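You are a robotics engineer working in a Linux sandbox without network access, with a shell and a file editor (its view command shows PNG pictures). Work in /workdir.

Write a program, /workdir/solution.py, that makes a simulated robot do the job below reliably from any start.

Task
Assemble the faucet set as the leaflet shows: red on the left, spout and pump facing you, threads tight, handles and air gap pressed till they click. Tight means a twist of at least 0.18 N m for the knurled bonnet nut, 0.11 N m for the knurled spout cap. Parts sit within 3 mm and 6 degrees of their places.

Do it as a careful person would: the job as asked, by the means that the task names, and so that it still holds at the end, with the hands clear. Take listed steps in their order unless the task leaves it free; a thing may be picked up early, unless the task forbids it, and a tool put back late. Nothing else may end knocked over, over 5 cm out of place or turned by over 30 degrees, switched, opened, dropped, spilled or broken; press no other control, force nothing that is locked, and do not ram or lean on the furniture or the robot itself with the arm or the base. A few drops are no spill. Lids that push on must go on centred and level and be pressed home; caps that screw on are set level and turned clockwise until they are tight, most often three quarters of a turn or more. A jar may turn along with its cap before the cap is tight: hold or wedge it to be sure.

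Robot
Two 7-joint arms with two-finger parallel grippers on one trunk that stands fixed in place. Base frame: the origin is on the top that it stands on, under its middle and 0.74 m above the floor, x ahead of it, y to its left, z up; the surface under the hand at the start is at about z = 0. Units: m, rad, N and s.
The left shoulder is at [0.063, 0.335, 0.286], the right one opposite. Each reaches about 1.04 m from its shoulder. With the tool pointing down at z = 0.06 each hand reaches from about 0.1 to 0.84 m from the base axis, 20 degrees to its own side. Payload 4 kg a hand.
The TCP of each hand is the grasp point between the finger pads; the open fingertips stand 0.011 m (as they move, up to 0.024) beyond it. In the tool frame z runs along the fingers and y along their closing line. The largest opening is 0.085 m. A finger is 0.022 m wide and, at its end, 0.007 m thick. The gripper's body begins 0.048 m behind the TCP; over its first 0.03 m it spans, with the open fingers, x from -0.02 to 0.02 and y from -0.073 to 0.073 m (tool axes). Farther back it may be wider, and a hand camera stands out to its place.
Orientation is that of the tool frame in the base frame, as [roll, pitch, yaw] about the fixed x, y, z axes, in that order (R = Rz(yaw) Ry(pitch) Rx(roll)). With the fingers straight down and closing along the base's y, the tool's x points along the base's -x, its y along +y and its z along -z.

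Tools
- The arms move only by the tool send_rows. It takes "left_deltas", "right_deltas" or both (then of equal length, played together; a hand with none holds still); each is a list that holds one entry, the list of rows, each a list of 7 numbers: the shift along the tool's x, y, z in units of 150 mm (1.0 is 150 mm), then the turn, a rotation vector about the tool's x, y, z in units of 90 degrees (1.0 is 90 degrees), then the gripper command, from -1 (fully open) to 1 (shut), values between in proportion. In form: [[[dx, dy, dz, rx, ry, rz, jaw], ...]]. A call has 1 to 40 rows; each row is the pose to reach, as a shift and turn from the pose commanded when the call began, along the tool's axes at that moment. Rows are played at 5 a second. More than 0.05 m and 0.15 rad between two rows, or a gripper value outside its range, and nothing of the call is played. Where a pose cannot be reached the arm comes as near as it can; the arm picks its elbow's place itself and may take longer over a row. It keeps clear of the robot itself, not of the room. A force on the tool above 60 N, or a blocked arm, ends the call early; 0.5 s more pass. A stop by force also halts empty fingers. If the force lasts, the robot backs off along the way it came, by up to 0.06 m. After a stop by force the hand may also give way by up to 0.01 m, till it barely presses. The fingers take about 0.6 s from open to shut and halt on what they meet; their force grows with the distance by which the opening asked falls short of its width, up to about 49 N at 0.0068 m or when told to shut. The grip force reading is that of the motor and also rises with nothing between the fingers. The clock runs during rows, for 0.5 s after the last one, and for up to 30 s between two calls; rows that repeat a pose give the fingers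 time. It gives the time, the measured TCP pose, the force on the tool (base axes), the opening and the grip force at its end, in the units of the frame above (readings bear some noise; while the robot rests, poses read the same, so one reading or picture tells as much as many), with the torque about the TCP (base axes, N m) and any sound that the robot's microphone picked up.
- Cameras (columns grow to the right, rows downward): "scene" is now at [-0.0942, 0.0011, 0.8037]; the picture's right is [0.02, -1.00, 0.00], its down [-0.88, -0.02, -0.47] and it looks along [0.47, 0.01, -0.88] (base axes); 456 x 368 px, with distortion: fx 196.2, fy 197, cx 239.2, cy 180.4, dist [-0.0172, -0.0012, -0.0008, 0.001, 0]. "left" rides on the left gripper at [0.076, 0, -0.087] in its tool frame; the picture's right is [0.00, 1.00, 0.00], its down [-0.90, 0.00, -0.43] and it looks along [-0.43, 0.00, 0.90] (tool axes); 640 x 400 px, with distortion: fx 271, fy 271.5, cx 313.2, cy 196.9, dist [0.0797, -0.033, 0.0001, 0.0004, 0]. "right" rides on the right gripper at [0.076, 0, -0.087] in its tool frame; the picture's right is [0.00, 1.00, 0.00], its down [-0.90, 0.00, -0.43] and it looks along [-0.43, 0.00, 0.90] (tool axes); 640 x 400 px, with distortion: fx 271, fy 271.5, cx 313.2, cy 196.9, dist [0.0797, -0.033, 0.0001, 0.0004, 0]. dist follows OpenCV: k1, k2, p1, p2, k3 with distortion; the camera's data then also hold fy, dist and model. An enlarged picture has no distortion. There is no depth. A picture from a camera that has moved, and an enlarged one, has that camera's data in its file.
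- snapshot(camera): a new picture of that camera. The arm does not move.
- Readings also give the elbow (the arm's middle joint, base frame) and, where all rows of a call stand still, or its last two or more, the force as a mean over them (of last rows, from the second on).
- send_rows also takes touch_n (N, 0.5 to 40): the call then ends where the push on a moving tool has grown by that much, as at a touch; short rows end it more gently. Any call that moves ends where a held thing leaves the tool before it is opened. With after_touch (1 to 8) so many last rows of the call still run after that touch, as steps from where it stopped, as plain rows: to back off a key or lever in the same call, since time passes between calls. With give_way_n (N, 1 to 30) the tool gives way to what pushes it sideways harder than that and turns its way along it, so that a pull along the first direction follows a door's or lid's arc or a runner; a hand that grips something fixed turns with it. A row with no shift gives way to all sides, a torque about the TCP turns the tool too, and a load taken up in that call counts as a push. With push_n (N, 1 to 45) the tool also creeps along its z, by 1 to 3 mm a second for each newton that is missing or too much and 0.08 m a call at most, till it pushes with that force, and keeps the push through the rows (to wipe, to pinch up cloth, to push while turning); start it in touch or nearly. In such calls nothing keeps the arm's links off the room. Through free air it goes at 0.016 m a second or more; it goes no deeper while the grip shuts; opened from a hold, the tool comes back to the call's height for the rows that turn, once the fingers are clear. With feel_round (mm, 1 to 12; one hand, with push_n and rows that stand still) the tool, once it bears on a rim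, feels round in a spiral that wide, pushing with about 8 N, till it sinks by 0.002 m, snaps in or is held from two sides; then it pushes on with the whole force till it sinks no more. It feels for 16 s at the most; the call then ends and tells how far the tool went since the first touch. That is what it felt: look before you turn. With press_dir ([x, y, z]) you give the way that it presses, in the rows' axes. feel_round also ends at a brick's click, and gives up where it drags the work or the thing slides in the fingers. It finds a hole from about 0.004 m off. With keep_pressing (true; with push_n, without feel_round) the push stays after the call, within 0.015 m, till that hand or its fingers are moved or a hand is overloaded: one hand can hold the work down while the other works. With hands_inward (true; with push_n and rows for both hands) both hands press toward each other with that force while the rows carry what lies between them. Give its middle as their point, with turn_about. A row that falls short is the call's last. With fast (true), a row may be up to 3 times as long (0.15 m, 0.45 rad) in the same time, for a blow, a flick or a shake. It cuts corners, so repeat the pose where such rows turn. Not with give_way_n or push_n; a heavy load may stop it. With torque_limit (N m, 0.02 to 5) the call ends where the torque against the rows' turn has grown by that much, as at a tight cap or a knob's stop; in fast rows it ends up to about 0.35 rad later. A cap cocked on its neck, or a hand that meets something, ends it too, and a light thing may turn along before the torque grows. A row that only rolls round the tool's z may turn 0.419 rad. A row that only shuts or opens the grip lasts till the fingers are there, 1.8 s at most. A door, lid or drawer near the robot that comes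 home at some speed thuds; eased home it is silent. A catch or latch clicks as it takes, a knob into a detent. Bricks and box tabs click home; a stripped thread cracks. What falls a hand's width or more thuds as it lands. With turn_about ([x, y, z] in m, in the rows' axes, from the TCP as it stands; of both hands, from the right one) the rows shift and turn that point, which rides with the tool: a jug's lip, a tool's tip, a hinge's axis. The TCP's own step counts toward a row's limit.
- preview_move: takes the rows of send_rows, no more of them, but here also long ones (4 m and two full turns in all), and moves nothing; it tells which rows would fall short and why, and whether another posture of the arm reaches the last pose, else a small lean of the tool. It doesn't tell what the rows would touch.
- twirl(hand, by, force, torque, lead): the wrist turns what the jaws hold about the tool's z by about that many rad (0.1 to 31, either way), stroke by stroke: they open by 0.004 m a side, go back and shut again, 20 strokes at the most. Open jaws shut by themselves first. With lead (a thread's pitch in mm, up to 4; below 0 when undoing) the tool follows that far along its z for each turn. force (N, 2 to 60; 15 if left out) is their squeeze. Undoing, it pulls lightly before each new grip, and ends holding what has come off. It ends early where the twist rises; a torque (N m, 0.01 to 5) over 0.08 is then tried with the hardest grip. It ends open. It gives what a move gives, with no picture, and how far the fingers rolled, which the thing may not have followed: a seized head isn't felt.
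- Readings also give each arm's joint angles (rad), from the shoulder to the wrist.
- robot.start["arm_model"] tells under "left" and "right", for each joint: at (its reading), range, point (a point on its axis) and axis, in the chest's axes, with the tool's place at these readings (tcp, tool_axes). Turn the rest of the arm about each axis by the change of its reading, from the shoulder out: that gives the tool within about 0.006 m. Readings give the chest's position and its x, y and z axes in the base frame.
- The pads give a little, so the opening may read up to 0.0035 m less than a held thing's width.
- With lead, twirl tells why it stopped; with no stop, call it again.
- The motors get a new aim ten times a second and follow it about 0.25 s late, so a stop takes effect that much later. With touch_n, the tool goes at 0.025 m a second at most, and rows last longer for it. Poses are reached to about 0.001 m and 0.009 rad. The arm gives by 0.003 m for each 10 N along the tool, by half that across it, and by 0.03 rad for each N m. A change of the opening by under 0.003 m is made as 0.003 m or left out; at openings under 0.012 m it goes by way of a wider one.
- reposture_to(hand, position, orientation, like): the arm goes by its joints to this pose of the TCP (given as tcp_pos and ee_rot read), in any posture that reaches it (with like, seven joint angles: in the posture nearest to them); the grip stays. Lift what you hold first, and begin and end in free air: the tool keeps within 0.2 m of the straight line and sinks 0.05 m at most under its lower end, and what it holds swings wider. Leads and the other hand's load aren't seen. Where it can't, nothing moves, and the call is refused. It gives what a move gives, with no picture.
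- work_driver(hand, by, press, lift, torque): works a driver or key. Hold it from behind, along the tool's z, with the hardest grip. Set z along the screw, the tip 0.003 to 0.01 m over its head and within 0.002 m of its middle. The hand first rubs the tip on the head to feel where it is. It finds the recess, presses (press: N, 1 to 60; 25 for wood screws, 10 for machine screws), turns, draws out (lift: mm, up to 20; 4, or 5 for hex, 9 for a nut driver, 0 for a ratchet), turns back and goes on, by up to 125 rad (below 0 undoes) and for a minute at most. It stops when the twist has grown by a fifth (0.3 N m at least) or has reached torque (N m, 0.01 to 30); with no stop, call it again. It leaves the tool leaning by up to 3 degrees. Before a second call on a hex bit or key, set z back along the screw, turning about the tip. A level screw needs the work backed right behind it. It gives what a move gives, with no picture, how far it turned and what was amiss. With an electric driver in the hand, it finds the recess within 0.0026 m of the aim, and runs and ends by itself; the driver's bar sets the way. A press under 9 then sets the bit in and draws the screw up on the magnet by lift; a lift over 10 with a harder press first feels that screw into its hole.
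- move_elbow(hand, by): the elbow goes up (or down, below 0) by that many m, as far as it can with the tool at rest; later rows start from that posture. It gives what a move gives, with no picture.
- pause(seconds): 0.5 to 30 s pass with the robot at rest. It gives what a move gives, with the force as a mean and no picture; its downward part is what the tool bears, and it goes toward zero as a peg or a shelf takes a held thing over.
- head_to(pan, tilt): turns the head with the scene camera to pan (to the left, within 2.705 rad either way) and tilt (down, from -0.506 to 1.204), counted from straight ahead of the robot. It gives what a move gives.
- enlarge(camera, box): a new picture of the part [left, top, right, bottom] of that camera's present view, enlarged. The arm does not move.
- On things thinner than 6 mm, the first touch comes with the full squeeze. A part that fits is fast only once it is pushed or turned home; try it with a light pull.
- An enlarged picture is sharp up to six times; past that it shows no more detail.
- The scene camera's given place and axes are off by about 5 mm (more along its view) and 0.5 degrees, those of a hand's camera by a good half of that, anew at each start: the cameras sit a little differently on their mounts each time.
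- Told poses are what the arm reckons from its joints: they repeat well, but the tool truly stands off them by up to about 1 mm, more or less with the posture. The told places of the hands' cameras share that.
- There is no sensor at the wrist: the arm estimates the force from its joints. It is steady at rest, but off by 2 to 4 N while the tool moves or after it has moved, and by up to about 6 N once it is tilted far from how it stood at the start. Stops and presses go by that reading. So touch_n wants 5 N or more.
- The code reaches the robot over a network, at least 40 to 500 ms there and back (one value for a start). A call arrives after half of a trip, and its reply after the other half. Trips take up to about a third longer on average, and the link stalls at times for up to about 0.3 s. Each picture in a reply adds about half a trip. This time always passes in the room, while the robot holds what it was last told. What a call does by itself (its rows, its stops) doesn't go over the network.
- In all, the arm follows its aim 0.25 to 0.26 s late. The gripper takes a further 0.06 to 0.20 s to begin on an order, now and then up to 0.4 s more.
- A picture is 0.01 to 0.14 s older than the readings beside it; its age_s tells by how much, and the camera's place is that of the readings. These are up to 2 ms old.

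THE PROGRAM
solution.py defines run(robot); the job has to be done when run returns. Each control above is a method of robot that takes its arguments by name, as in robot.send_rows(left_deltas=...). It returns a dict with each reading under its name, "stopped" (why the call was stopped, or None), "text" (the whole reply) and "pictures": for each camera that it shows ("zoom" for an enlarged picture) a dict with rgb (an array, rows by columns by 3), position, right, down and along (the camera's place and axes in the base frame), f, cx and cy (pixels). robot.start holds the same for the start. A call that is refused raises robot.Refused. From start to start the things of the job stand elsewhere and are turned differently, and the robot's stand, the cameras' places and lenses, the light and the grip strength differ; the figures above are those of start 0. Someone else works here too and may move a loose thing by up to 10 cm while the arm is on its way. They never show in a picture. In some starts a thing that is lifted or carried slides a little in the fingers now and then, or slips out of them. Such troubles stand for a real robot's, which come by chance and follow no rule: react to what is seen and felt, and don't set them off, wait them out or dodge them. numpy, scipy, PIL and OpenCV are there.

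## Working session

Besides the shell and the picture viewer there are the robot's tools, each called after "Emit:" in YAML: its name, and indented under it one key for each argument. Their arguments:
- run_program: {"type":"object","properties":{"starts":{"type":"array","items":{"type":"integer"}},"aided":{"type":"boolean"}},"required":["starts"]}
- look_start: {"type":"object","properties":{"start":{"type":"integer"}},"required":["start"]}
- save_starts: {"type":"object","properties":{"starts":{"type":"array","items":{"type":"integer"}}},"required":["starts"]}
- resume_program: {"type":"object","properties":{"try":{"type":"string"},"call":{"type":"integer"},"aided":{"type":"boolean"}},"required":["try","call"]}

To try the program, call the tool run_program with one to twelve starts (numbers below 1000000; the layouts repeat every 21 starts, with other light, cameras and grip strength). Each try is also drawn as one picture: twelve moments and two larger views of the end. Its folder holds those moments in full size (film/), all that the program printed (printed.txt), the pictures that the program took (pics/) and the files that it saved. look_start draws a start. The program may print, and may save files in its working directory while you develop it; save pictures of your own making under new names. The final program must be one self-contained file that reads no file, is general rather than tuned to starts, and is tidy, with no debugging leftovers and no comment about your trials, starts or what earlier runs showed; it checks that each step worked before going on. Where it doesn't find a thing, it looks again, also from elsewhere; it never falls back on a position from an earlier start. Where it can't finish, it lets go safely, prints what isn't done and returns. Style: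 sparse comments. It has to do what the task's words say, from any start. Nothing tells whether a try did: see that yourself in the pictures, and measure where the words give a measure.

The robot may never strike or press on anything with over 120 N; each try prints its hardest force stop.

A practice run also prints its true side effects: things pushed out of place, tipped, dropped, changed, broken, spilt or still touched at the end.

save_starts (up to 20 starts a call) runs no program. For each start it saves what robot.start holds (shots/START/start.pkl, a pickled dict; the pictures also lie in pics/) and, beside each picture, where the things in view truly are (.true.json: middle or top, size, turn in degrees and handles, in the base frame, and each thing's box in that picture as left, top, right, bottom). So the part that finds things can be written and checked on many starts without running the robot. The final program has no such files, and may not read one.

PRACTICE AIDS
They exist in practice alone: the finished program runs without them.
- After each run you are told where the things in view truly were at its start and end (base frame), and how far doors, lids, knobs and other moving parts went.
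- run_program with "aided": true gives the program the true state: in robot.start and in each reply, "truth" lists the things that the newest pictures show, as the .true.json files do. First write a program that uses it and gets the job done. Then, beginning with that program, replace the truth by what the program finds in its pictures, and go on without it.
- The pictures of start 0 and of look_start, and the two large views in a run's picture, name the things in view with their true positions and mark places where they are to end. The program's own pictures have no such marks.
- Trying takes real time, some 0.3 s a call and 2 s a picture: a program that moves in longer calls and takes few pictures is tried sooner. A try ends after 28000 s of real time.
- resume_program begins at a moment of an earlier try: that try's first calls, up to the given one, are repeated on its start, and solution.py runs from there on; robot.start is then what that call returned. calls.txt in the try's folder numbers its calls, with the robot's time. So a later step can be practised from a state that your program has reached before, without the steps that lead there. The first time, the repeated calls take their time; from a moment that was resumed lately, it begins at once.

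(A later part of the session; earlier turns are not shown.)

Emit:
run_program:
  starts: [42,43,46,47,53,54,55,57,61,62,48,52]
  aided: true

```text
start 42: the program ran to its end; ended at 1549 s after 727 calls; force stops 0; side effects: none; picture: runs/014_start42/film.png
truly, at the start (base frame, m): hot cartridge middle [0.541, 0.514, 0.032], turned 137.0 degrees; cold cartridge middle [0.184, -0.298, 0.032], turned -27.0 degrees; deck plate middle [0.13, -0.099, 0.01], turned -82.0 degrees; swivel spout middle [0.436, -0.335, 0.056], turned -90.0 degrees; soap pump collar middle [0.145, 0.205, 0.018], turned -131.0 degrees; soap pump middle [0.494, 0.234, 0.009], turned -170.0 degrees; knurled bonnet nut middle [0.257, 0.38, 0.009], turned -17.0 degrees; hot faucet handle middle [0.461, 0.232, 0.034], turned 53.0 degrees; knurled bonnet nut middle [0.477, -0.119, 0.009], turned -177.0 degrees; cold faucet handle middle [0.602, -0.223, 0.034], turned -175.0 degrees; knurled spout cap middle [0.629, -0.384, 0.012], turned 103.0 degrees; air gap cap middle [0.209, 0.309, 0.009], turned -9.0 degrees; air gap cover middle [0.336, -0.498, 0.023], turned 6.0 degrees; leaflet middle [0.65, 0.102, 0.133], turned -84.0 degrees
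truly, at the end (base frame, m): hot cartridge middle [0.365, 0.15, 0.126], turned 78.0 degrees; cold cartridge middle [0.366, -0.05, 0.126], turned -126.0 degrees; deck plate middle [0.366, 0.049, 0.094], turned -90.0 degrees; swivel spout middle [0.283, 0.051, 0.151], turned -90.0 degrees; soap pump collar middle [0.145, 0.205, 0.018], turned -131.0 degrees; soap pump middle [0.494, 0.234, 0.009], turned -170.0 degrees; knurled bonnet nut middle [0.365, -0.05, 0.125], turned -31.0 degrees; hot faucet handle middle [0.649, 0.477, 0.034], turned 90.0 degrees; knurled bonnet nut middle [0.537, 0.157, 0.021], turned 92.0 degrees; cold faucet handle middle [0.602, -0.223, 0.034], turned -175.0 degrees; knurled spout cap middle [0.365, 0.05, 0.181], turned 177.0 degrees; air gap cap middle [0.209, 0.309, 0.009], turned -9.0 degrees; air gap cover middle [0.336, -0.498, 0.023], turned 6.0 degrees
cold cartridge: it slipped out of the fingers
hot bonnet nut: it slipped out of the fingers
hot bonnet nut: there is no way to take it
hot bonnet nut: there is no way to take it
hot bonnet nut: there is no way to take it
hot bonnet nut: there is no way to take it
hot bonnet nut: there is no way to take it
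cold bonnet nut: it slipped out of the fingers
spout: it slipped out of the fingers
spout cap: it slipped out of the fingers
spout cap: it cannot be put there as it sits in the fingers
hot handle: it slipped out of the fingers
hot handle: the fingers did not get it
hot handle: the fingers did not get it
hot handle: the fingers did not get it
hot handle: the fingers did not get it
hot handle: it slipped out of the fingers
real 2084 sim 1549 ['hot bonnet nut', 'cold bonnet nut', 'hot handle']

start 43: the program ran to its end; ended at 3147 s after 1315 calls; force stops 6, the hardest at 62 N; side effects: none; picture: runs/014_start43/film.png
truly, at the start (base frame, m): hot cartridge middle [0.414, 0.336, 0.032], turned -65.0 degrees; cold cartridge middle [0.268, -0.172, 0.032], turned -87.0 degrees; deck plate middle [0.157, 0.154, 0.01], turned -103.0 degrees; swivel spout middle [0.436, -0.385, 0.056], turned -90.0 degrees; soap pump collar middle [0.584, 0.285, 0.018], turned -73.0 degrees; soap pump middle [0.47, 0.385, 0.058], turned -90.0 degrees; knurled bonnet nut middle [0.239, 0.414, 0.009], turned 8.0 degrees; hot faucet handle middle [0.504, 0.2, 0.034], turned 112.0 degrees; knurled bonnet nut middle [0.196, -0.319, 0.009], turned 86.0 degrees; cold faucet handle middle [0.468, -0.067, 0.034], turned 132.0 degrees; knurled spout cap middle [0.326, -0.494, 0.012], turned 78.0 degrees; air gap cap middle [0.57, 0.409, 0.009], turned 177.0 degrees; air gap cover middle [0.405, -0.305, 0.023], turned -61.0 degrees; leaflet middle [0.682, -0.03, 0.133], turned -95.0 degrees
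truly, at the end (base frame, m): hot cartridge middle [0.399, 0.139, 0.098], turned 77.0 degrees; cold cartridge middle [0.365, -0.1, 0.126], turned 31.0 degrees; deck plate middle [0.366, 0.0, 0.094], turned 90.0 degrees; swivel spout middle [0.283, 0.001, 0.151], turned -90.0 degrees; soap pump collar middle [0.364, 0.178, 0.084], turned -179.0 degrees; soap pump middle [0.334, 0.178, 0.082], turned -90.0 degrees; hot faucet handle middle [0.365, 0.1, 0.138], turned -1.0 degrees; cold faucet handle middle [0.365, -0.1, 0.139], turned 180.0 degrees; knurled spout cap middle [0.365, 0.0, 0.181], turned -147.0 degrees; air gap cap middle [0.365, -0.178, 0.115], turned -96.0 degrees; air gap cover middle [0.365, -0.178, 0.111], turned -65.0 degrees
hot cartridge: it slipped out of the fingers
cold cartridge: it slipped out of the fingers
cold cartridge: it cannot be taken in a way that fits
cold cartridge: it cannot be taken in a way that fits
cold cartridge: it cannot be taken in a way that fits
cold cartridge: it cannot be taken in a way that fits
deck plate: it slipped out of the fingers
cold bonnet nut: it slipped out of the fingers
hot handle: it did not click
hot handle: it did not click
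hot handle: it did not click
hot handle: it did not click
hot handle: it did not click
hot handle: it did not click
air gap cap: it slipped out of the fingers
pump collar: it slipped out of the fingers
air gap cover: it slipped out of the fingers
real 3781 sim 3147 ['hot cartridge', 'hot handle']

start 46: the program ran to its end; ended at 1909 s after 752 calls; force stops 0; side effects: none; picture: runs/014_start46/film.png
truly, at the start (base frame, m): hot cartridge middle [0.418, 0.287, 0.032], turned 19.0 degrees; cold cartridge middle [0.156, -0.345, 0.032], turned 144.0 degrees; deck plate middle [0.226, -0.014, 0.01], turned -77.0 degrees; swivel spout middle [0.436, -0.385, 0.056], turned -90.0 degrees; soap pump collar middle [0.176, 0.248, 0.018], turned 154.0 degrees; soap pump middle [0.47, 0.385, 0.058], turned -90.0 degrees; knurled bonnet nut middle [0.174, 0.165, 0.009], turned 0.0 degrees; hot faucet handle middle [0.504, 0.148, 0.034], turned -13.0 degrees; knurled bonnet nut middle [0.082, -0.133, 0.009], turned 42.0 degrees; cold faucet handle middle [0.485, -0.278, 0.034], turned -19.0 degrees; knurled spout cap middle [0.468, -0.467, 0.012], turned -160.0 degrees; air gap cap middle [0.232, 0.323, 0.009], turned -75.0 degrees; air gap cover middle [0.205, -0.522, 0.023], turned -53.0 degrees; leaflet middle [0.659, -0.066, 0.133], turned -91.0 degrees
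truly, at the end (base frame, m): hot cartridge middle [0.365, 0.1, 0.126], turned 49.0 degrees; cold cartridge middle [0.167, -0.271, 0.014], turned -127.0 degrees; deck plate middle [0.365, -0.001, 0.103], turned 91.0 degrees; swivel spout middle [0.283, 0.0, 0.144], turned -90.0 degrees; soap pump collar middle [0.176, 0.248, 0.018], turned 154.0 degrees; soap pump middle [0.47, 0.385, 0.058], turned -90.0 degrees; hot faucet handle middle [0.365, 0.1, 0.146], turned -179.0 degrees; knurled bonnet nut middle [0.365, -0.1, 0.12], turned 62.0 degrees; cold faucet handle middle [0.485, -0.278, 0.034], turned -19.0 degrees; knurled spout cap middle [0.132, 0.114, 0.012], turned -55.0 degrees; air gap cap middle [0.232, 0.323, 0.009], turned -75.0 degrees; air gap cover middle [0.205, -0.522, 0.023], turned -53.0 degrees
cold cartridge: it slipped out of the fingers
cold cartridge: the arm did not get there
cold cartridge: the hand could not get there
cold cartridge: the arm did not get there
cold cartridge: the arm did not get there
cold cartridge: the hand could not get there
deck plate: it slipped out of the fingers
hot bonnet nut: it slipped out of the fingers
hot bonnet nut: the arm did not get there
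spout: it slipped out of the fingers
spout cap: it slipped out of the fingers
spout cap: the fingers did not get it
spout cap: the fingers did not get it
spout cap: the fingers did not get it
spout cap: the fingers did not get it
spout cap: it cannot be put there as it sits in the fingers
hot handle: it slipped out of the fingers
hot handle: it does not sit right
hot handle: it does not sit right
hot handle: it does not sit right
hot handle: it does not sit right
hot handle: it does not sit right
real 1993 sim 1909 ['cold cartridge', 'spout cap', 'hot handle']

start 47: the program ran to its end; ended at 2932 s after 1307 calls; force stops 0; side effects: none; picture: runs/014_start47/film.png
truly, at the start (base frame, m): hot cartridge middle [0.237, 0.459, 0.032], turned -44.0 degrees; cold cartridge middle [0.182, -0.407, 0.032], turned -2.0 degrees; deck plate middle [0.206, -0.125, 0.01], turned -68.0 degrees; swivel spout middle [0.436, -0.485, 0.056], turned -90.0 degrees; soap pump collar middle [0.242, 0.393, 0.018], turned 33.0 degrees; soap pump middle [0.502, 0.11, 0.009], turned -91.0 degrees; knurled bonnet nut middle [0.147, 0.25, 0.009], turned 42.0 degrees; hot faucet handle middle [0.407, 0.179, 0.034], turned -102.0 degrees; knurled bonnet nut middle [0.494, -0.08, 0.009], turned -52.0 degrees; cold faucet handle middle [0.49, -0.312, 0.034], turned 7.0 degrees; knurled spout cap middle [0.47, -0.578, 0.012], turned 96.0 degrees; air gap cap middle [0.247, 0.097, 0.009], turned 167.0 degrees; air gap cover middle [0.264, -0.296, 0.023], turned -173.0 degrees; leaflet middle [0.647, -0.11, 0.133], turned -91.0 degrees
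truly, at the end (base frame, m): hot cartridge middle [0.365, 0.0, 0.126], turned 110.0 degrees; cold cartridge middle [0.365, -0.2, 0.126], turned 1.0 degrees; deck plate middle [0.366, -0.099, 0.094], turned -91.0 degrees; swivel spout middle [0.283, -0.1, 0.151], turned -90.0 degrees; soap pump collar middle [0.366, 0.078, 0.084], turned -132.0 degrees; soap pump middle [0.336, 0.078, 0.082], turned -90.0 degrees; knurled bonnet nut middle [0.365, -0.2, 0.12], turned 101.0 degrees; hot faucet handle middle [0.365, 0.0, 0.139], turned -90.0 degrees; knurled bonnet nut middle [0.118, 0.121, 0.02], turned -135.0 degrees; cold faucet handle middle [0.491, -0.201, 0.025], turned 13.0 degrees; knurled spout cap middle [0.365, -0.1, 0.181], turned -94.0 degrees; air gap cap middle [0.365, -0.278, 0.115], turned -177.0 degrees; air gap cover middle [0.365, -0.278, 0.111], turned 116.0 degrees
hot cartridge: it slipped out of the fingers
hot cartridge: it slipped out of the fingers
hot cartridge: it slipped out of the fingers
hot bonnet nut: it slipped out of the fingers
hot bonnet nut: it does not sit right
hot bonnet nut: the arm did not get there
hot bonnet nut: there is no way to take it
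hot bonnet nut: the arm did not get there
hot bonnet nut: the hand could not get there
spout: it slipped out of the fingers
spout: it cannot be taken in a way that fits
cold handle: it slipped out of the fingers
cold handle: there is no way to take it
cold handle: there is no way to take it
cold handle: there is no way to take it
cold handle: there is no way to take it
cold handle: there is no way to take it
air gap cap: it slipped out of the fingers
air gap cap: it slipped out of the fingers
pump collar: it slipped out of the fingers
soap pump: it slipped out of the fingers
soap pump: there is no way to take it
real 3181 sim 2932 ['hot bonnet nut', 'cold handle']

start 53: the program ran to its end; ended at 2627 s after 1232 calls; force stops 0; side effects: none; picture: runs/014_start53/film.png
truly, at the start (base frame, m): hot cartridge middle [0.351, 0.457, 0.032], turned 14.0 degrees; cold cartridge middle [0.489, -0.12, 0.032], turned -169.0 degrees; deck plate middle [0.198, -0.033, 0.01], turned -84.0 degrees; swivel spout middle [0.436, -0.385, 0.056], turned -90.0 degrees; soap pump collar middle [0.218, 0.271, 0.018], turned -103.0 degrees; soap pump middle [0.51, 0.357, 0.009], turned 13.0 degrees; knurled bonnet nut middle [0.634, 0.283, 0.009], turned -31.0 degrees; hot faucet handle middle [0.502, 0.114, 0.034], turned 67.0 degrees; cold faucet handle middle [0.41, -0.306, 0.034], turned -2.0 degrees; knurled spout cap middle [0.614, -0.346, 0.012], turned 68.0 degrees; air gap cap middle [0.148, 0.169, 0.009], turned 36.0 degrees; air gap cover middle [0.326, -0.492, 0.023], turned -62.0 degrees; leaflet middle [0.688, 0.005, 0.133], turned -90.0 degrees
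truly, at the end (base frame, m): hot cartridge middle [0.365, 0.1, 0.126], turned 29.0 degrees; cold cartridge middle [0.365, -0.1, 0.126], turned -124.0 degrees; deck plate middle [0.365, 0.001, 0.094], turned -91.0 degrees; swivel spout middle [0.629, -0.275, 0.015], turned -168.0 degrees; soap pump collar middle [0.364, 0.178, 0.084], turned 52.0 degrees; soap pump middle [0.337, 0.164, 0.082], turned -62.0 degrees; knurled bonnet nut middle [0.365, 0.1, 0.12], turned 21.0 degrees; hot faucet handle middle [0.365, 0.1, 0.139], turned 180.0 degrees; cold faucet handle middle [0.365, -0.1, 0.139], turned 0.0 degrees; knurled spout cap middle [0.365, 0.0, 0.181], turned 11.0 degrees; air gap cover middle [0.365, -0.178, 0.111], turned 27.0 degrees; leaflet middle [0.694, 0.003, 0.133], turned -89.0 degrees
hot bonnet nut: the fingers did not get it
hot bonnet nut: it slipped out of the fingers
hot bonnet nut: the arm did not get there
spout: it cannot be put there as it sits in the fingers
spout cap: there is no way to take it
spout cap: there is no way to take it
spout cap: it slipped out of the fingers
spout cap: it does not sit right
spout cap: it does not go on
hot handle: it slipped out of the fingers
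last look: the spout is not seen in its place
last look: the spout is not seen in its place
last look: the spout is not seen in its place
last look: the spout is not seen in its place
last look: the spout is not seen in its place
last look: the spout is not seen in its place
", line 2024, in persist
    return _persist(w, name, guarded, *a)
  File "solution.py", line 1881, in persist
    raise Trouble(f'gave up on the {name}')
<run_path>.Trouble: gave up on the last look

real 2909 sim 2627 ['spout']

start 54: the program ran to its end; ended at 1838 s after 813 calls; force stops 0; side effects: none; picture: runs/014_start54/film.png
truly, at the start (base frame, m): hot cartridge middle [0.482, 0.438, 0.032], turned -28.0 degrees; cold cartridge middle [0.635, -0.212, 0.032], turned 138.0 degrees; deck plate middle [0.203, 0.156, 0.01], turned 114.0 degrees; swivel spout middle [0.436, -0.385, 0.056], turned -90.0 degrees; soap pump collar middle [0.564, 0.464, 0.018], turned 52.0 degrees; soap pump middle [0.47, 0.385, 0.058], turned -90.0 degrees; knurled bonnet nut middle [0.225, 0.47, 0.009], turned 67.0 degrees; hot faucet handle middle [0.462, 0.249, 0.034], turned 34.0 degrees; knurled bonnet nut middle [0.165, -0.234, 0.009], turned 135.0 degrees; cold faucet handle middle [0.449, -0.271, 0.034], turned 40.0 degrees; knurled spout cap middle [0.391, -0.555, 0.012], turned -173.0 degrees; air gap cap middle [0.631, 0.364, 0.009], turned 38.0 degrees; air gap cover middle [0.207, -0.401, 0.023], turned 167.0 degrees
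truly, at the end (base frame, m): hot cartridge middle [0.366, 0.1, 0.126], turned 179.0 degrees; cold cartridge middle [0.365, -0.1, 0.126], turned -133.0 degrees; deck plate middle [0.365, -0.001, 0.094], turned -89.0 degrees; swivel spout middle [0.283, -0.001, 0.151], turned -89.0 degrees; soap pump collar middle [0.364, 0.178, 0.084], turned 78.0 degrees; soap pump middle [0.334, 0.177, 0.082], turned -88.0 degrees; knurled bonnet nut middle [0.365, 0.1, 0.12], turned 15.0 degrees; hot faucet handle middle [0.366, 0.1, 0.139], turned 90.0 degrees; knurled bonnet nut middle [0.365, -0.1, 0.12], turned -165.0 degrees; cold faucet handle middle [0.365, -0.1, 0.139], turned -180.0 degrees; knurled spout cap middle [0.365, 0.0, 0.181], turned 109.0 degrees; air gap cap middle [0.365, -0.178, 0.115], turned 44.0 degrees; air gap cover middle [0.365, -0.178, 0.111], turned -178.0 degrees
hot cartridge: it slipped out of the fingers
hot cartridge: it slipped out of the fingers
hot cartridge: the arm did not get there
hot cartridge: the hand could not get there
deck plate: it slipped out of the fingers
hot bonnet nut: it slipped out of the fingers
spout cap: it slipped out of the fingers
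spout cap: it slipped out of the fingers
air gap cap: it slipped out of the fingers
pump collar: it slipped out of the fingers
real 1902 sim 1838 []

start 55: the program ran to its end; ended at 2419 s after 1045 calls; force stops 0; side effects: none; picture: runs/014_start55/film.png
truly, at the start (base frame, m): hot cartridge middle [0.434, 0.319, 0.032], turned -176.0 degrees; cold cartridge middle [0.505, -0.034, 0.032], turned 70.0 degrees; deck plate middle [0.217, 0.087, 0.01], turned -100.0 degrees; swivel spout middle [0.436, -0.385, 0.056], turned -90.0 degrees; soap pump collar middle [0.187, 0.341, 0.018], turned -111.0 degrees; soap pump middle [0.486, 0.417, 0.009], turned -154.0 degrees; knurled bonnet nut middle [0.334, 0.554, 0.009], turned -149.0 degrees; hot faucet handle middle [0.492, 0.224, 0.034], turned -96.0 degrees; knurled bonnet nut middle [0.647, -0.402, 0.009], turned -26.0 degrees; cold faucet handle middle [0.482, -0.178, 0.034], turned -87.0 degrees; knurled spout cap middle [0.414, -0.519, 0.012], turned 179.0 degrees; air gap cap middle [0.476, 0.09, 0.009], turned -85.0 degrees; air gap cover middle [0.157, -0.251, 0.023], turned -2.0 degrees; leaflet middle [0.674, 0.008, 0.133], turned -82.0 degrees
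truly, at the end (base frame, m): hot cartridge middle [0.365, 0.1, 0.126], turned -42.0 degrees; cold cartridge middle [0.427, 0.089, 0.014], turned -109.0 degrees; deck plate middle [0.279, 0.058, 0.01], turned -89.0 degrees; swivel spout middle [0.152, 0.167, 0.029], turned 135.0 degrees; soap pump collar middle [0.187, 0.341, 0.018], turned -111.0 degrees; soap pump middle [0.492, 0.416, 0.009], turned -161.0 degrees; knurled bonnet nut middle [0.365, 0.1, 0.12], turned -25.0 degrees; hot faucet handle middle [0.492, 0.224, 0.034], turned -96.0 degrees; knurled bonnet nut middle [0.365, -0.1, 0.12], turned -10.0 degrees; cold faucet handle middle [0.482, -0.178, 0.034], turned -87.0 degrees; knurled spout cap middle [0.414, -0.519, 0.012], turned 179.0 degrees; air gap cap middle [0.477, 0.09, 0.009], turned -86.0 degrees; air gap cover middle [0.157, -0.251, 0.023], turned -2.0 degrees
cold cartridge: it slipped out of the fingers
cold cartridge: there is no way to take it
cold cartridge: there is no way to take it
cold cartridge: there is no way to take it
cold cartridge: there is no way to take it
cold cartridge: there is no way to take it
deck plate: it slipped out of the fingers
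deck plate: the fingers did not get it
deck plate: there is no way to take it
deck plate: there is no way to take it
deck plate: there is no way to take it
deck plate: there is no way to take it
hot bonnet nut: it slipped out of the fingers
hot bonnet nut: the arm did not get there
hot bonnet nut: the arm did not get there
spout: it slipped out of the fingers
spout: it does not go on
spout: there is no way to take it
real 2847 sim 2419 ['cold cartridge', 'deck plate', 'spout']

start 57: the program ran to its end; ended at 3601 s after 1824 calls; force stops 1, the hardest at 78 N; side effects: none; picture: runs/014_start57/film.png
truly, at the start (base frame, m): hot cartridge middle [0.468, -0.199, 0.032], turned -37.0 degrees; cold cartridge middle [0.173, -0.307, 0.032], turned -95.0 degrees; deck plate middle [0.13, -0.168, 0.01], turned 37.0 degrees; swivel spout middle [0.436, -0.585, 0.056], turned -90.0 degrees; soap pump collar middle [0.338, 0.322, 0.018], turned -134.0 degrees; soap pump middle [0.483, 0.241, 0.009], turned 91.0 degrees; knurled bonnet nut middle [0.452, 0.143, 0.009], turned -120.0 degrees; hot faucet handle middle [0.439, 0.061, 0.034], turned -99.0 degrees; knurled bonnet nut middle [0.355, -0.686, 0.009], turned 50.0 degrees; cold faucet handle middle [0.478, -0.461, 0.034], turned -94.0 degrees; knurled spout cap middle [0.626, -0.477, 0.012], turned 4.0 degrees; air gap cap middle [0.195, 0.041, 0.009], turned 109.0 degrees; air gap cover middle [0.38, -0.49, 0.023], turned -30.0 degrees
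truly, at the end (base frame, m): 
hot cartridge: it slipped out of the fingers
cold cartridge: it slipped out of the fingers
hot bonnet nut: it slipped out of the fingers
hot bonnet nut: there is no way to take it
hot bonnet nut: there is no way to take it
hot bonnet nut: there is no way to take it
hot bonnet nut: there is no way to take it
hot bonnet nut: there is no way to take it
spout: it slipped out of the fingers
spout: the fingers met something on the way down
spout: the fingers met something on the way down
spout: there is no way to take it
spout: the fingers met something on the way down
spout: the fingers met something on the way down
spout cap: the fingers met something on the way down
spout cap: there is no way to take it
cold handle: it slipped out of the fingers
air gap cap: it slipped out of the fingers
air gap cover: there is no way to take it
air gap cover: it slipped out of the fingers
air gap cover: it does not go on
air gap cover: it does not go on
air gap cover: it does not go on
air gap cover: it does not go on
real 4091 sim 3601 ['hot bonnet nut', 'spout', 'air gap cover']

start 61: the program ran to its end; ended at 3860 s after 1710 calls; force stops 0; side effects: none; picture: runs/014_start61/film.png
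truly, at the start (base frame, m): hot cartridge middle [0.244, 0.072, 0.032], turned -154.0 degrees; cold cartridge middle [0.464, -0.107, 0.032], turned -31.0 degrees; deck plate middle [0.147, -0.092, 0.01], turned 61.0 degrees; swivel spout middle [0.436, -0.485, 0.056], turned -90.0 degrees; soap pump collar middle [0.471, -0.039, 0.018], turned 139.0 degrees; soap pump middle [0.509, 0.355, 0.009], turned 173.0 degrees; knurled bonnet nut middle [0.562, 0.336, 0.009], turned 122.0 degrees; hot faucet handle middle [0.49, 0.148, 0.034], turned -120.0 degrees; cold faucet handle middle [0.426, -0.415, 0.034], turned -77.0 degrees; knurled spout cap middle [0.38, -0.668, 0.012], turned 49.0 degrees; air gap cap middle [0.284, 0.298, 0.009], turned -145.0 degrees; air gap cover middle [0.186, -0.332, 0.023], turned -17.0 degrees; leaflet middle [0.672, -0.131, 0.133], turned -82.0 degrees; cabinet screw box middle [0.52, -0.66, 0.038], turned -6.0 degrees; silicone tube middle [0.72, -0.68, 0.145], turned -90.0 degrees
truly, at the end (base frame, m): cold cartridge middle [0.365, -0.2, 0.126], turned 69.0 degrees; deck plate middle [0.366, -0.1, 0.094], turned -90.0 degrees; swivel spout middle [0.187, 0.124, 0.029], turned 136.0 degrees; soap pump collar middle [0.489, -0.025, 0.018], turned 166.0 degrees; soap pump middle [0.509, 0.355, 0.009], turned 173.0 degrees; knurled bonnet nut middle [0.365, 0.0, 0.12], turned -178.0 degrees; hot faucet handle middle [0.365, 0.0, 0.139], turned 180.0 degrees; cold faucet handle middle [0.365, -0.2, 0.139], turned -90.0 degrees; knurled spout cap middle [0.365, -0.1, 0.181], turned 53.0 degrees; air gap cap middle [0.365, -0.278, 0.115], turned -30.0 degrees; air gap cover middle [0.317, -0.536, 0.023], turned -149.0 degrees
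cold cartridge: it slipped out of the fingers
cold cartridge: the arm did not get there
hot bonnet nut: it slipped out of the fingers
spout: it slipped out of the fingers
spout: it does not go on
spout cap: the fingers did not get it
spout cap: there is no way to take it
spout cap: there is no way to take it
spout cap: it slipped out of the fingers
pump collar: it slipped out of the fingers
pump collar: there is no way to take it
pump collar: there is no way to take it
pump collar: there is no way to take it
pump collar: no camera gets there
pump collar: no camera gets there
air gap cover: it slipped out of the fingers
air gap cover: it slipped out of the fingers
air gap cover: it does not go on
air gap cover: it does not go on
air gap cover: it does not go on
air gap cover: it does not go on
real 3910 sim 3859 ['spout', 'pump collar', 'air gap cover']

start 62: the program ran to its end; ended at 2006 s after 836 calls; force stops 0; side effects: none; picture: runs/014_start62/film.png
truly, at the start (base frame, m): hot cartridge middle [0.502, 0.518, 0.032], turned 159.0 degrees; cold cartridge middle [0.244, -0.309, 0.032], turned 177.0 degrees; deck plate middle [0.2, -0.055, 0.01], turned 92.0 degrees; swivel spout middle [0.436, -0.335, 0.056], turned -90.0 degrees; soap pump collar middle [0.195, 0.539, 0.018], turned 157.0 degrees; soap pump middle [0.48, 0.445, 0.009], turned -113.0 degrees; knurled bonnet nut middle [0.65, 0.393, 0.009], turned -57.0 degrees; hot faucet handle middle [0.471, 0.285, 0.034], turned 129.0 degrees; knurled bonnet nut middle [0.355, -0.467, 0.009], turned 180.0 degrees; cold faucet handle middle [0.619, -0.199, 0.034], turned -103.0 degrees; knurled spout cap middle [0.22, -0.247, 0.012], turned 137.0 degrees; air gap cap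 middle [0.279, 0.42, 0.009], turned 92.0 degrees; air gap cover middle [0.476, -0.235, 0.023], turned -129.0 degrees; leaflet middle [0.67, 0.125, 0.133], turned -95.0 degrees
truly, at the end (base frame, m): hot cartridge middle [0.365, 0.15, 0.126], turned 143.0 degrees; cold cartridge middle [0.365, -0.05, 0.126], turned 36.0 degrees; deck plate middle [0.366, 0.049, 0.094], turned 90.0 degrees; swivel spout middle [0.459, -0.263, 0.03], turned -101.0 degrees; soap pump middle [0.48, 0.445, 0.009], turned -113.0 degrees; knurled bonnet nut middle [0.365, -0.05, 0.125], turned -159.0 degrees; hot faucet handle middle [0.471, 0.285, 0.034], turned 129.0 degrees; knurled bonnet nut middle [0.365, 0.15, 0.12], turned -169.0 degrees; cold faucet handle middle [0.619, -0.199, 0.034], turned -103.0 degrees; knurled spout cap middle [0.347, -0.002, 0.116], turned 154.0 degrees; air gap cap middle [0.279, 0.42, 0.009], turned 92.0 degrees; air gap cover middle [0.455, -0.155, 0.023], turned -100.0 degrees
hot bonnet nut: it slipped out of the fingers
cold bonnet nut: it slipped out of the fingers
spout: it slipped out of the fingers
spout: the fingers did not get it
spout: there is no way to take it
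spout: there is no way to take it
spout: there is no way to take it
spout cap: it slipped out of the fingers
spout cap: there is no way to take it
spout cap: there is no way to take it
spout cap: there is no way to take it
spout cap: the fingers did not get it
spout cap: the fingers met something on the way down
real 2383 sim 2006 ['cold bonnet nut', 'spout', 'spout cap']

start 48: the program ran to its end; ended at 2125 s after 976 calls; force stops 0; side effects: fc silicone tipped; fc silicone on the floor; fc silicone was pushed out of place; fc silicone was dropped, not set down; picture: runs/014_start48/film.png
truly, at the start (base frame, m): hot cartridge middle [0.29, 0.447, 0.032], turned 19.0 degrees; cold cartridge middle [0.457, -0.101, 0.032], turned 113.0 degrees; deck plate middle [0.456, 0.103, 0.01], turned -88.0 degrees; swivel spout middle [0.436, -0.335, 0.056], turned -90.0 degrees; soap pump collar middle [0.202, 0.206, 0.018], turned 27.0 degrees; soap pump middle [0.505, 0.487, 0.009], turned 64.0 degrees; knurled bonnet nut middle [0.197, 0.282, 0.009], turned -115.0 degrees; hot faucet handle middle [0.472, 0.317, 0.034], turned 90.0 degrees; knurled bonnet nut middle [0.275, -0.405, 0.009], turned -114.0 degrees; cold faucet handle middle [0.435, -0.218, 0.034], turned 106.0 degrees; knurled spout cap middle [0.178, -0.391, 0.012], turned -168.0 degrees; air gap cap middle [0.396, 0.555, 0.009], turned -21.0 degrees; air gap cover middle [0.239, -0.289, 0.023], turned 123.0 degrees; leaflet middle [0.607, -0.004, 0.133], turned -91.0 degrees
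truly, at the end (base frame, m): hot cartridge middle [0.365, 0.15, 0.126], turned -42.0 degrees; cold cartridge middle [0.365, -0.05, 0.126], turned 99.0 degrees; deck plate middle [0.449, 0.09, 0.01], turned -95.0 degrees; swivel spout middle [0.283, 0.048, 0.14], turned -88.0 degrees; soap pump collar middle [0.366, 0.228, 0.084], turned -38.0 degrees; soap pump middle [0.335, 0.223, 0.082], turned -82.0 degrees; hot faucet handle middle [0.365, 0.15, 0.139], turned 0.0 degrees; cold faucet handle middle [0.365, -0.05, 0.139], turned -90.0 degrees; knurled spout cap middle [0.49, 0.07, 0.018], turned -74.0 degrees; air gap cap middle [0.365, -0.128, 0.115], turned 54.0 degrees; air gap cover middle [0.365, -0.128, 0.111], turned -144.0 degrees
deck plate: the fingers did not get it
deck plate: the fingers did not get it
deck plate: there is no way to take it
deck plate: there is no way to take it
deck plate: the fingers did not get it
deck plate: there is no way to take it
spout cap: it slipped out of the fingers
spout cap: there is no way to take it
spout cap: there is no way to take it
spout cap: the fingers did not get it
spout cap: the hand could not get there
spout cap: the fingers did not get it
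cold handle: it slipped out of the fingers
pump collar: it slipped out of the fingers
air gap cover: it slipped out of the fingers
soap pump: it slipped out of the fingers
real 2168 sim 2124 ['deck plate', 'spout cap']

start 52: the program ran to its end; ended at 2443 s after 1006 calls; force stops 0; side effects: fc plate was dropped, not set down; fc handle hot was dropped, not set down; fc finial was dropped, not set down; picture: runs/014_start52/film.png
truly, at the start (base frame, m): hot cartridge middle [0.225, 0.331, 0.032], turned 32.0 degrees; cold cartridge middle [0.221, -0.34, 0.032], turned -45.0 degrees; deck plate middle [0.23, -0.04, 0.01], turned 51.0 degrees; swivel spout middle [0.436, -0.385, 0.056], turned -90.0 degrees; soap pump collar middle [0.355, 0.502, 0.018], turned -10.0 degrees; soap pump middle [0.479, 0.538, 0.009], turned -90.0 degrees; knurled bonnet nut middle [0.097, 0.16, 0.009], turned 136.0 degrees; hot faucet handle middle [0.587, 0.313, 0.034], turned -121.0 degrees; knurled bonnet nut middle [0.225, -0.262, 0.009], turned 122.0 degrees; cold faucet handle middle [0.446, -0.263, 0.034], turned -176.0 degrees; knurled spout cap middle [0.59, -0.28, 0.012], turned 60.0 degrees; air gap cap middle [0.609, 0.464, 0.009], turned -51.0 degrees; air gap cover middle [0.358, -0.522, 0.023], turned 89.0 degrees; leaflet middle [0.654, 0.006, 0.133], turned -92.0 degrees
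truly, at the end (base frame, m): hot cartridge middle [0.366, 0.1, 0.126], turned 64.0 degrees; cold cartridge middle [0.406, -0.189, 0.098], turned -151.0 degrees; deck plate middle [0.366, 0.001, 0.103], turned -90.0 degrees; swivel spout middle [0.283, 0.0, 0.144], turned -90.0 degrees; soap pump collar middle [0.355, 0.502, 0.018], turned -10.0 degrees; soap pump middle [0.479, 0.538, 0.009], turned -90.0 degrees; knurled bonnet nut middle [0.365, -0.1, 0.12], turned -43.0 degrees; hot faucet handle middle [0.452, 0.084, 0.024], turned -118.0 degrees; knurled bonnet nut middle [0.365, 0.1, 0.12], turned 47.0 degrees; cold faucet handle middle [0.517, 0.033, 0.025], turned -67.0 degrees; knurled spout cap middle [0.365, 0.0, 0.181], turned 14.0 degrees; air gap cap middle [0.609, 0.464, 0.009], turned -51.0 degrees; air gap cover middle [0.358, -0.522, 0.023], turned 89.0 degrees
cold cartridge: it slipped out of the fingers
deck plate: it slipped out of the fingers
hot bonnet nut: it slipped out of the fingers
spout cap: it slipped out of the fingers
hot handle: it slipped out of the fingers
hot handle: there is no way to take it
hot handle: there is no way to take it
hot handle: there is no way to take it
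hot handle: there is no way to take it
hot handle: there is no way to take it
cold handle: it slipped out of the fingers
cold handle: there is no way to take it
cold handle: there is no way to take it
cold handle: there is no way to take it
cold handle: there is no way to take it
cold handle: there is no way to take it
real 2863 sim 2443 ['cold cartridge', 'hot handle', 'cold handle']
```

```bash
cd /workdir && ls && ls runs | tail -30 && wc src/* && cat build.sh
```

```text
__pycache__
base.py
build.sh
dev
mont.py
pics
runs
shots
solution.py
src
start0
tmp
vt.py
012_start30
012_start31
012_start35
012_start37
012_start38
012_start39
013_start21
013_start23
013_start24
013_start27
013_start28
013_start29
013_start30
013_start31
013_start35
013_start37
013_start38
013_start39
014_start42
014_start43
014_start46
014_start47
014_start48
014_start52
014_start53
014_start54
014_start55
014_start57
014_start61
014_start62
  102   283  2144 src/10_geom.py
  227  1464 10784 src/20_shapes.py
  156  1044  7958 src/25_parts.py
  322  2037 16115 src/30_vision.py
  185   986  8354 src/40_arm.py
  300  2027 16493 src/50_bench.py
  255  1782 14883 src/60_worker.py
  356  1716 16097 src/70_fitter.py
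 1903 11339 92828 total
#!/bin/bash
cd /workdir; cat src/*.py "$@" > solution.py; python3 -m py_compile solution.py
```

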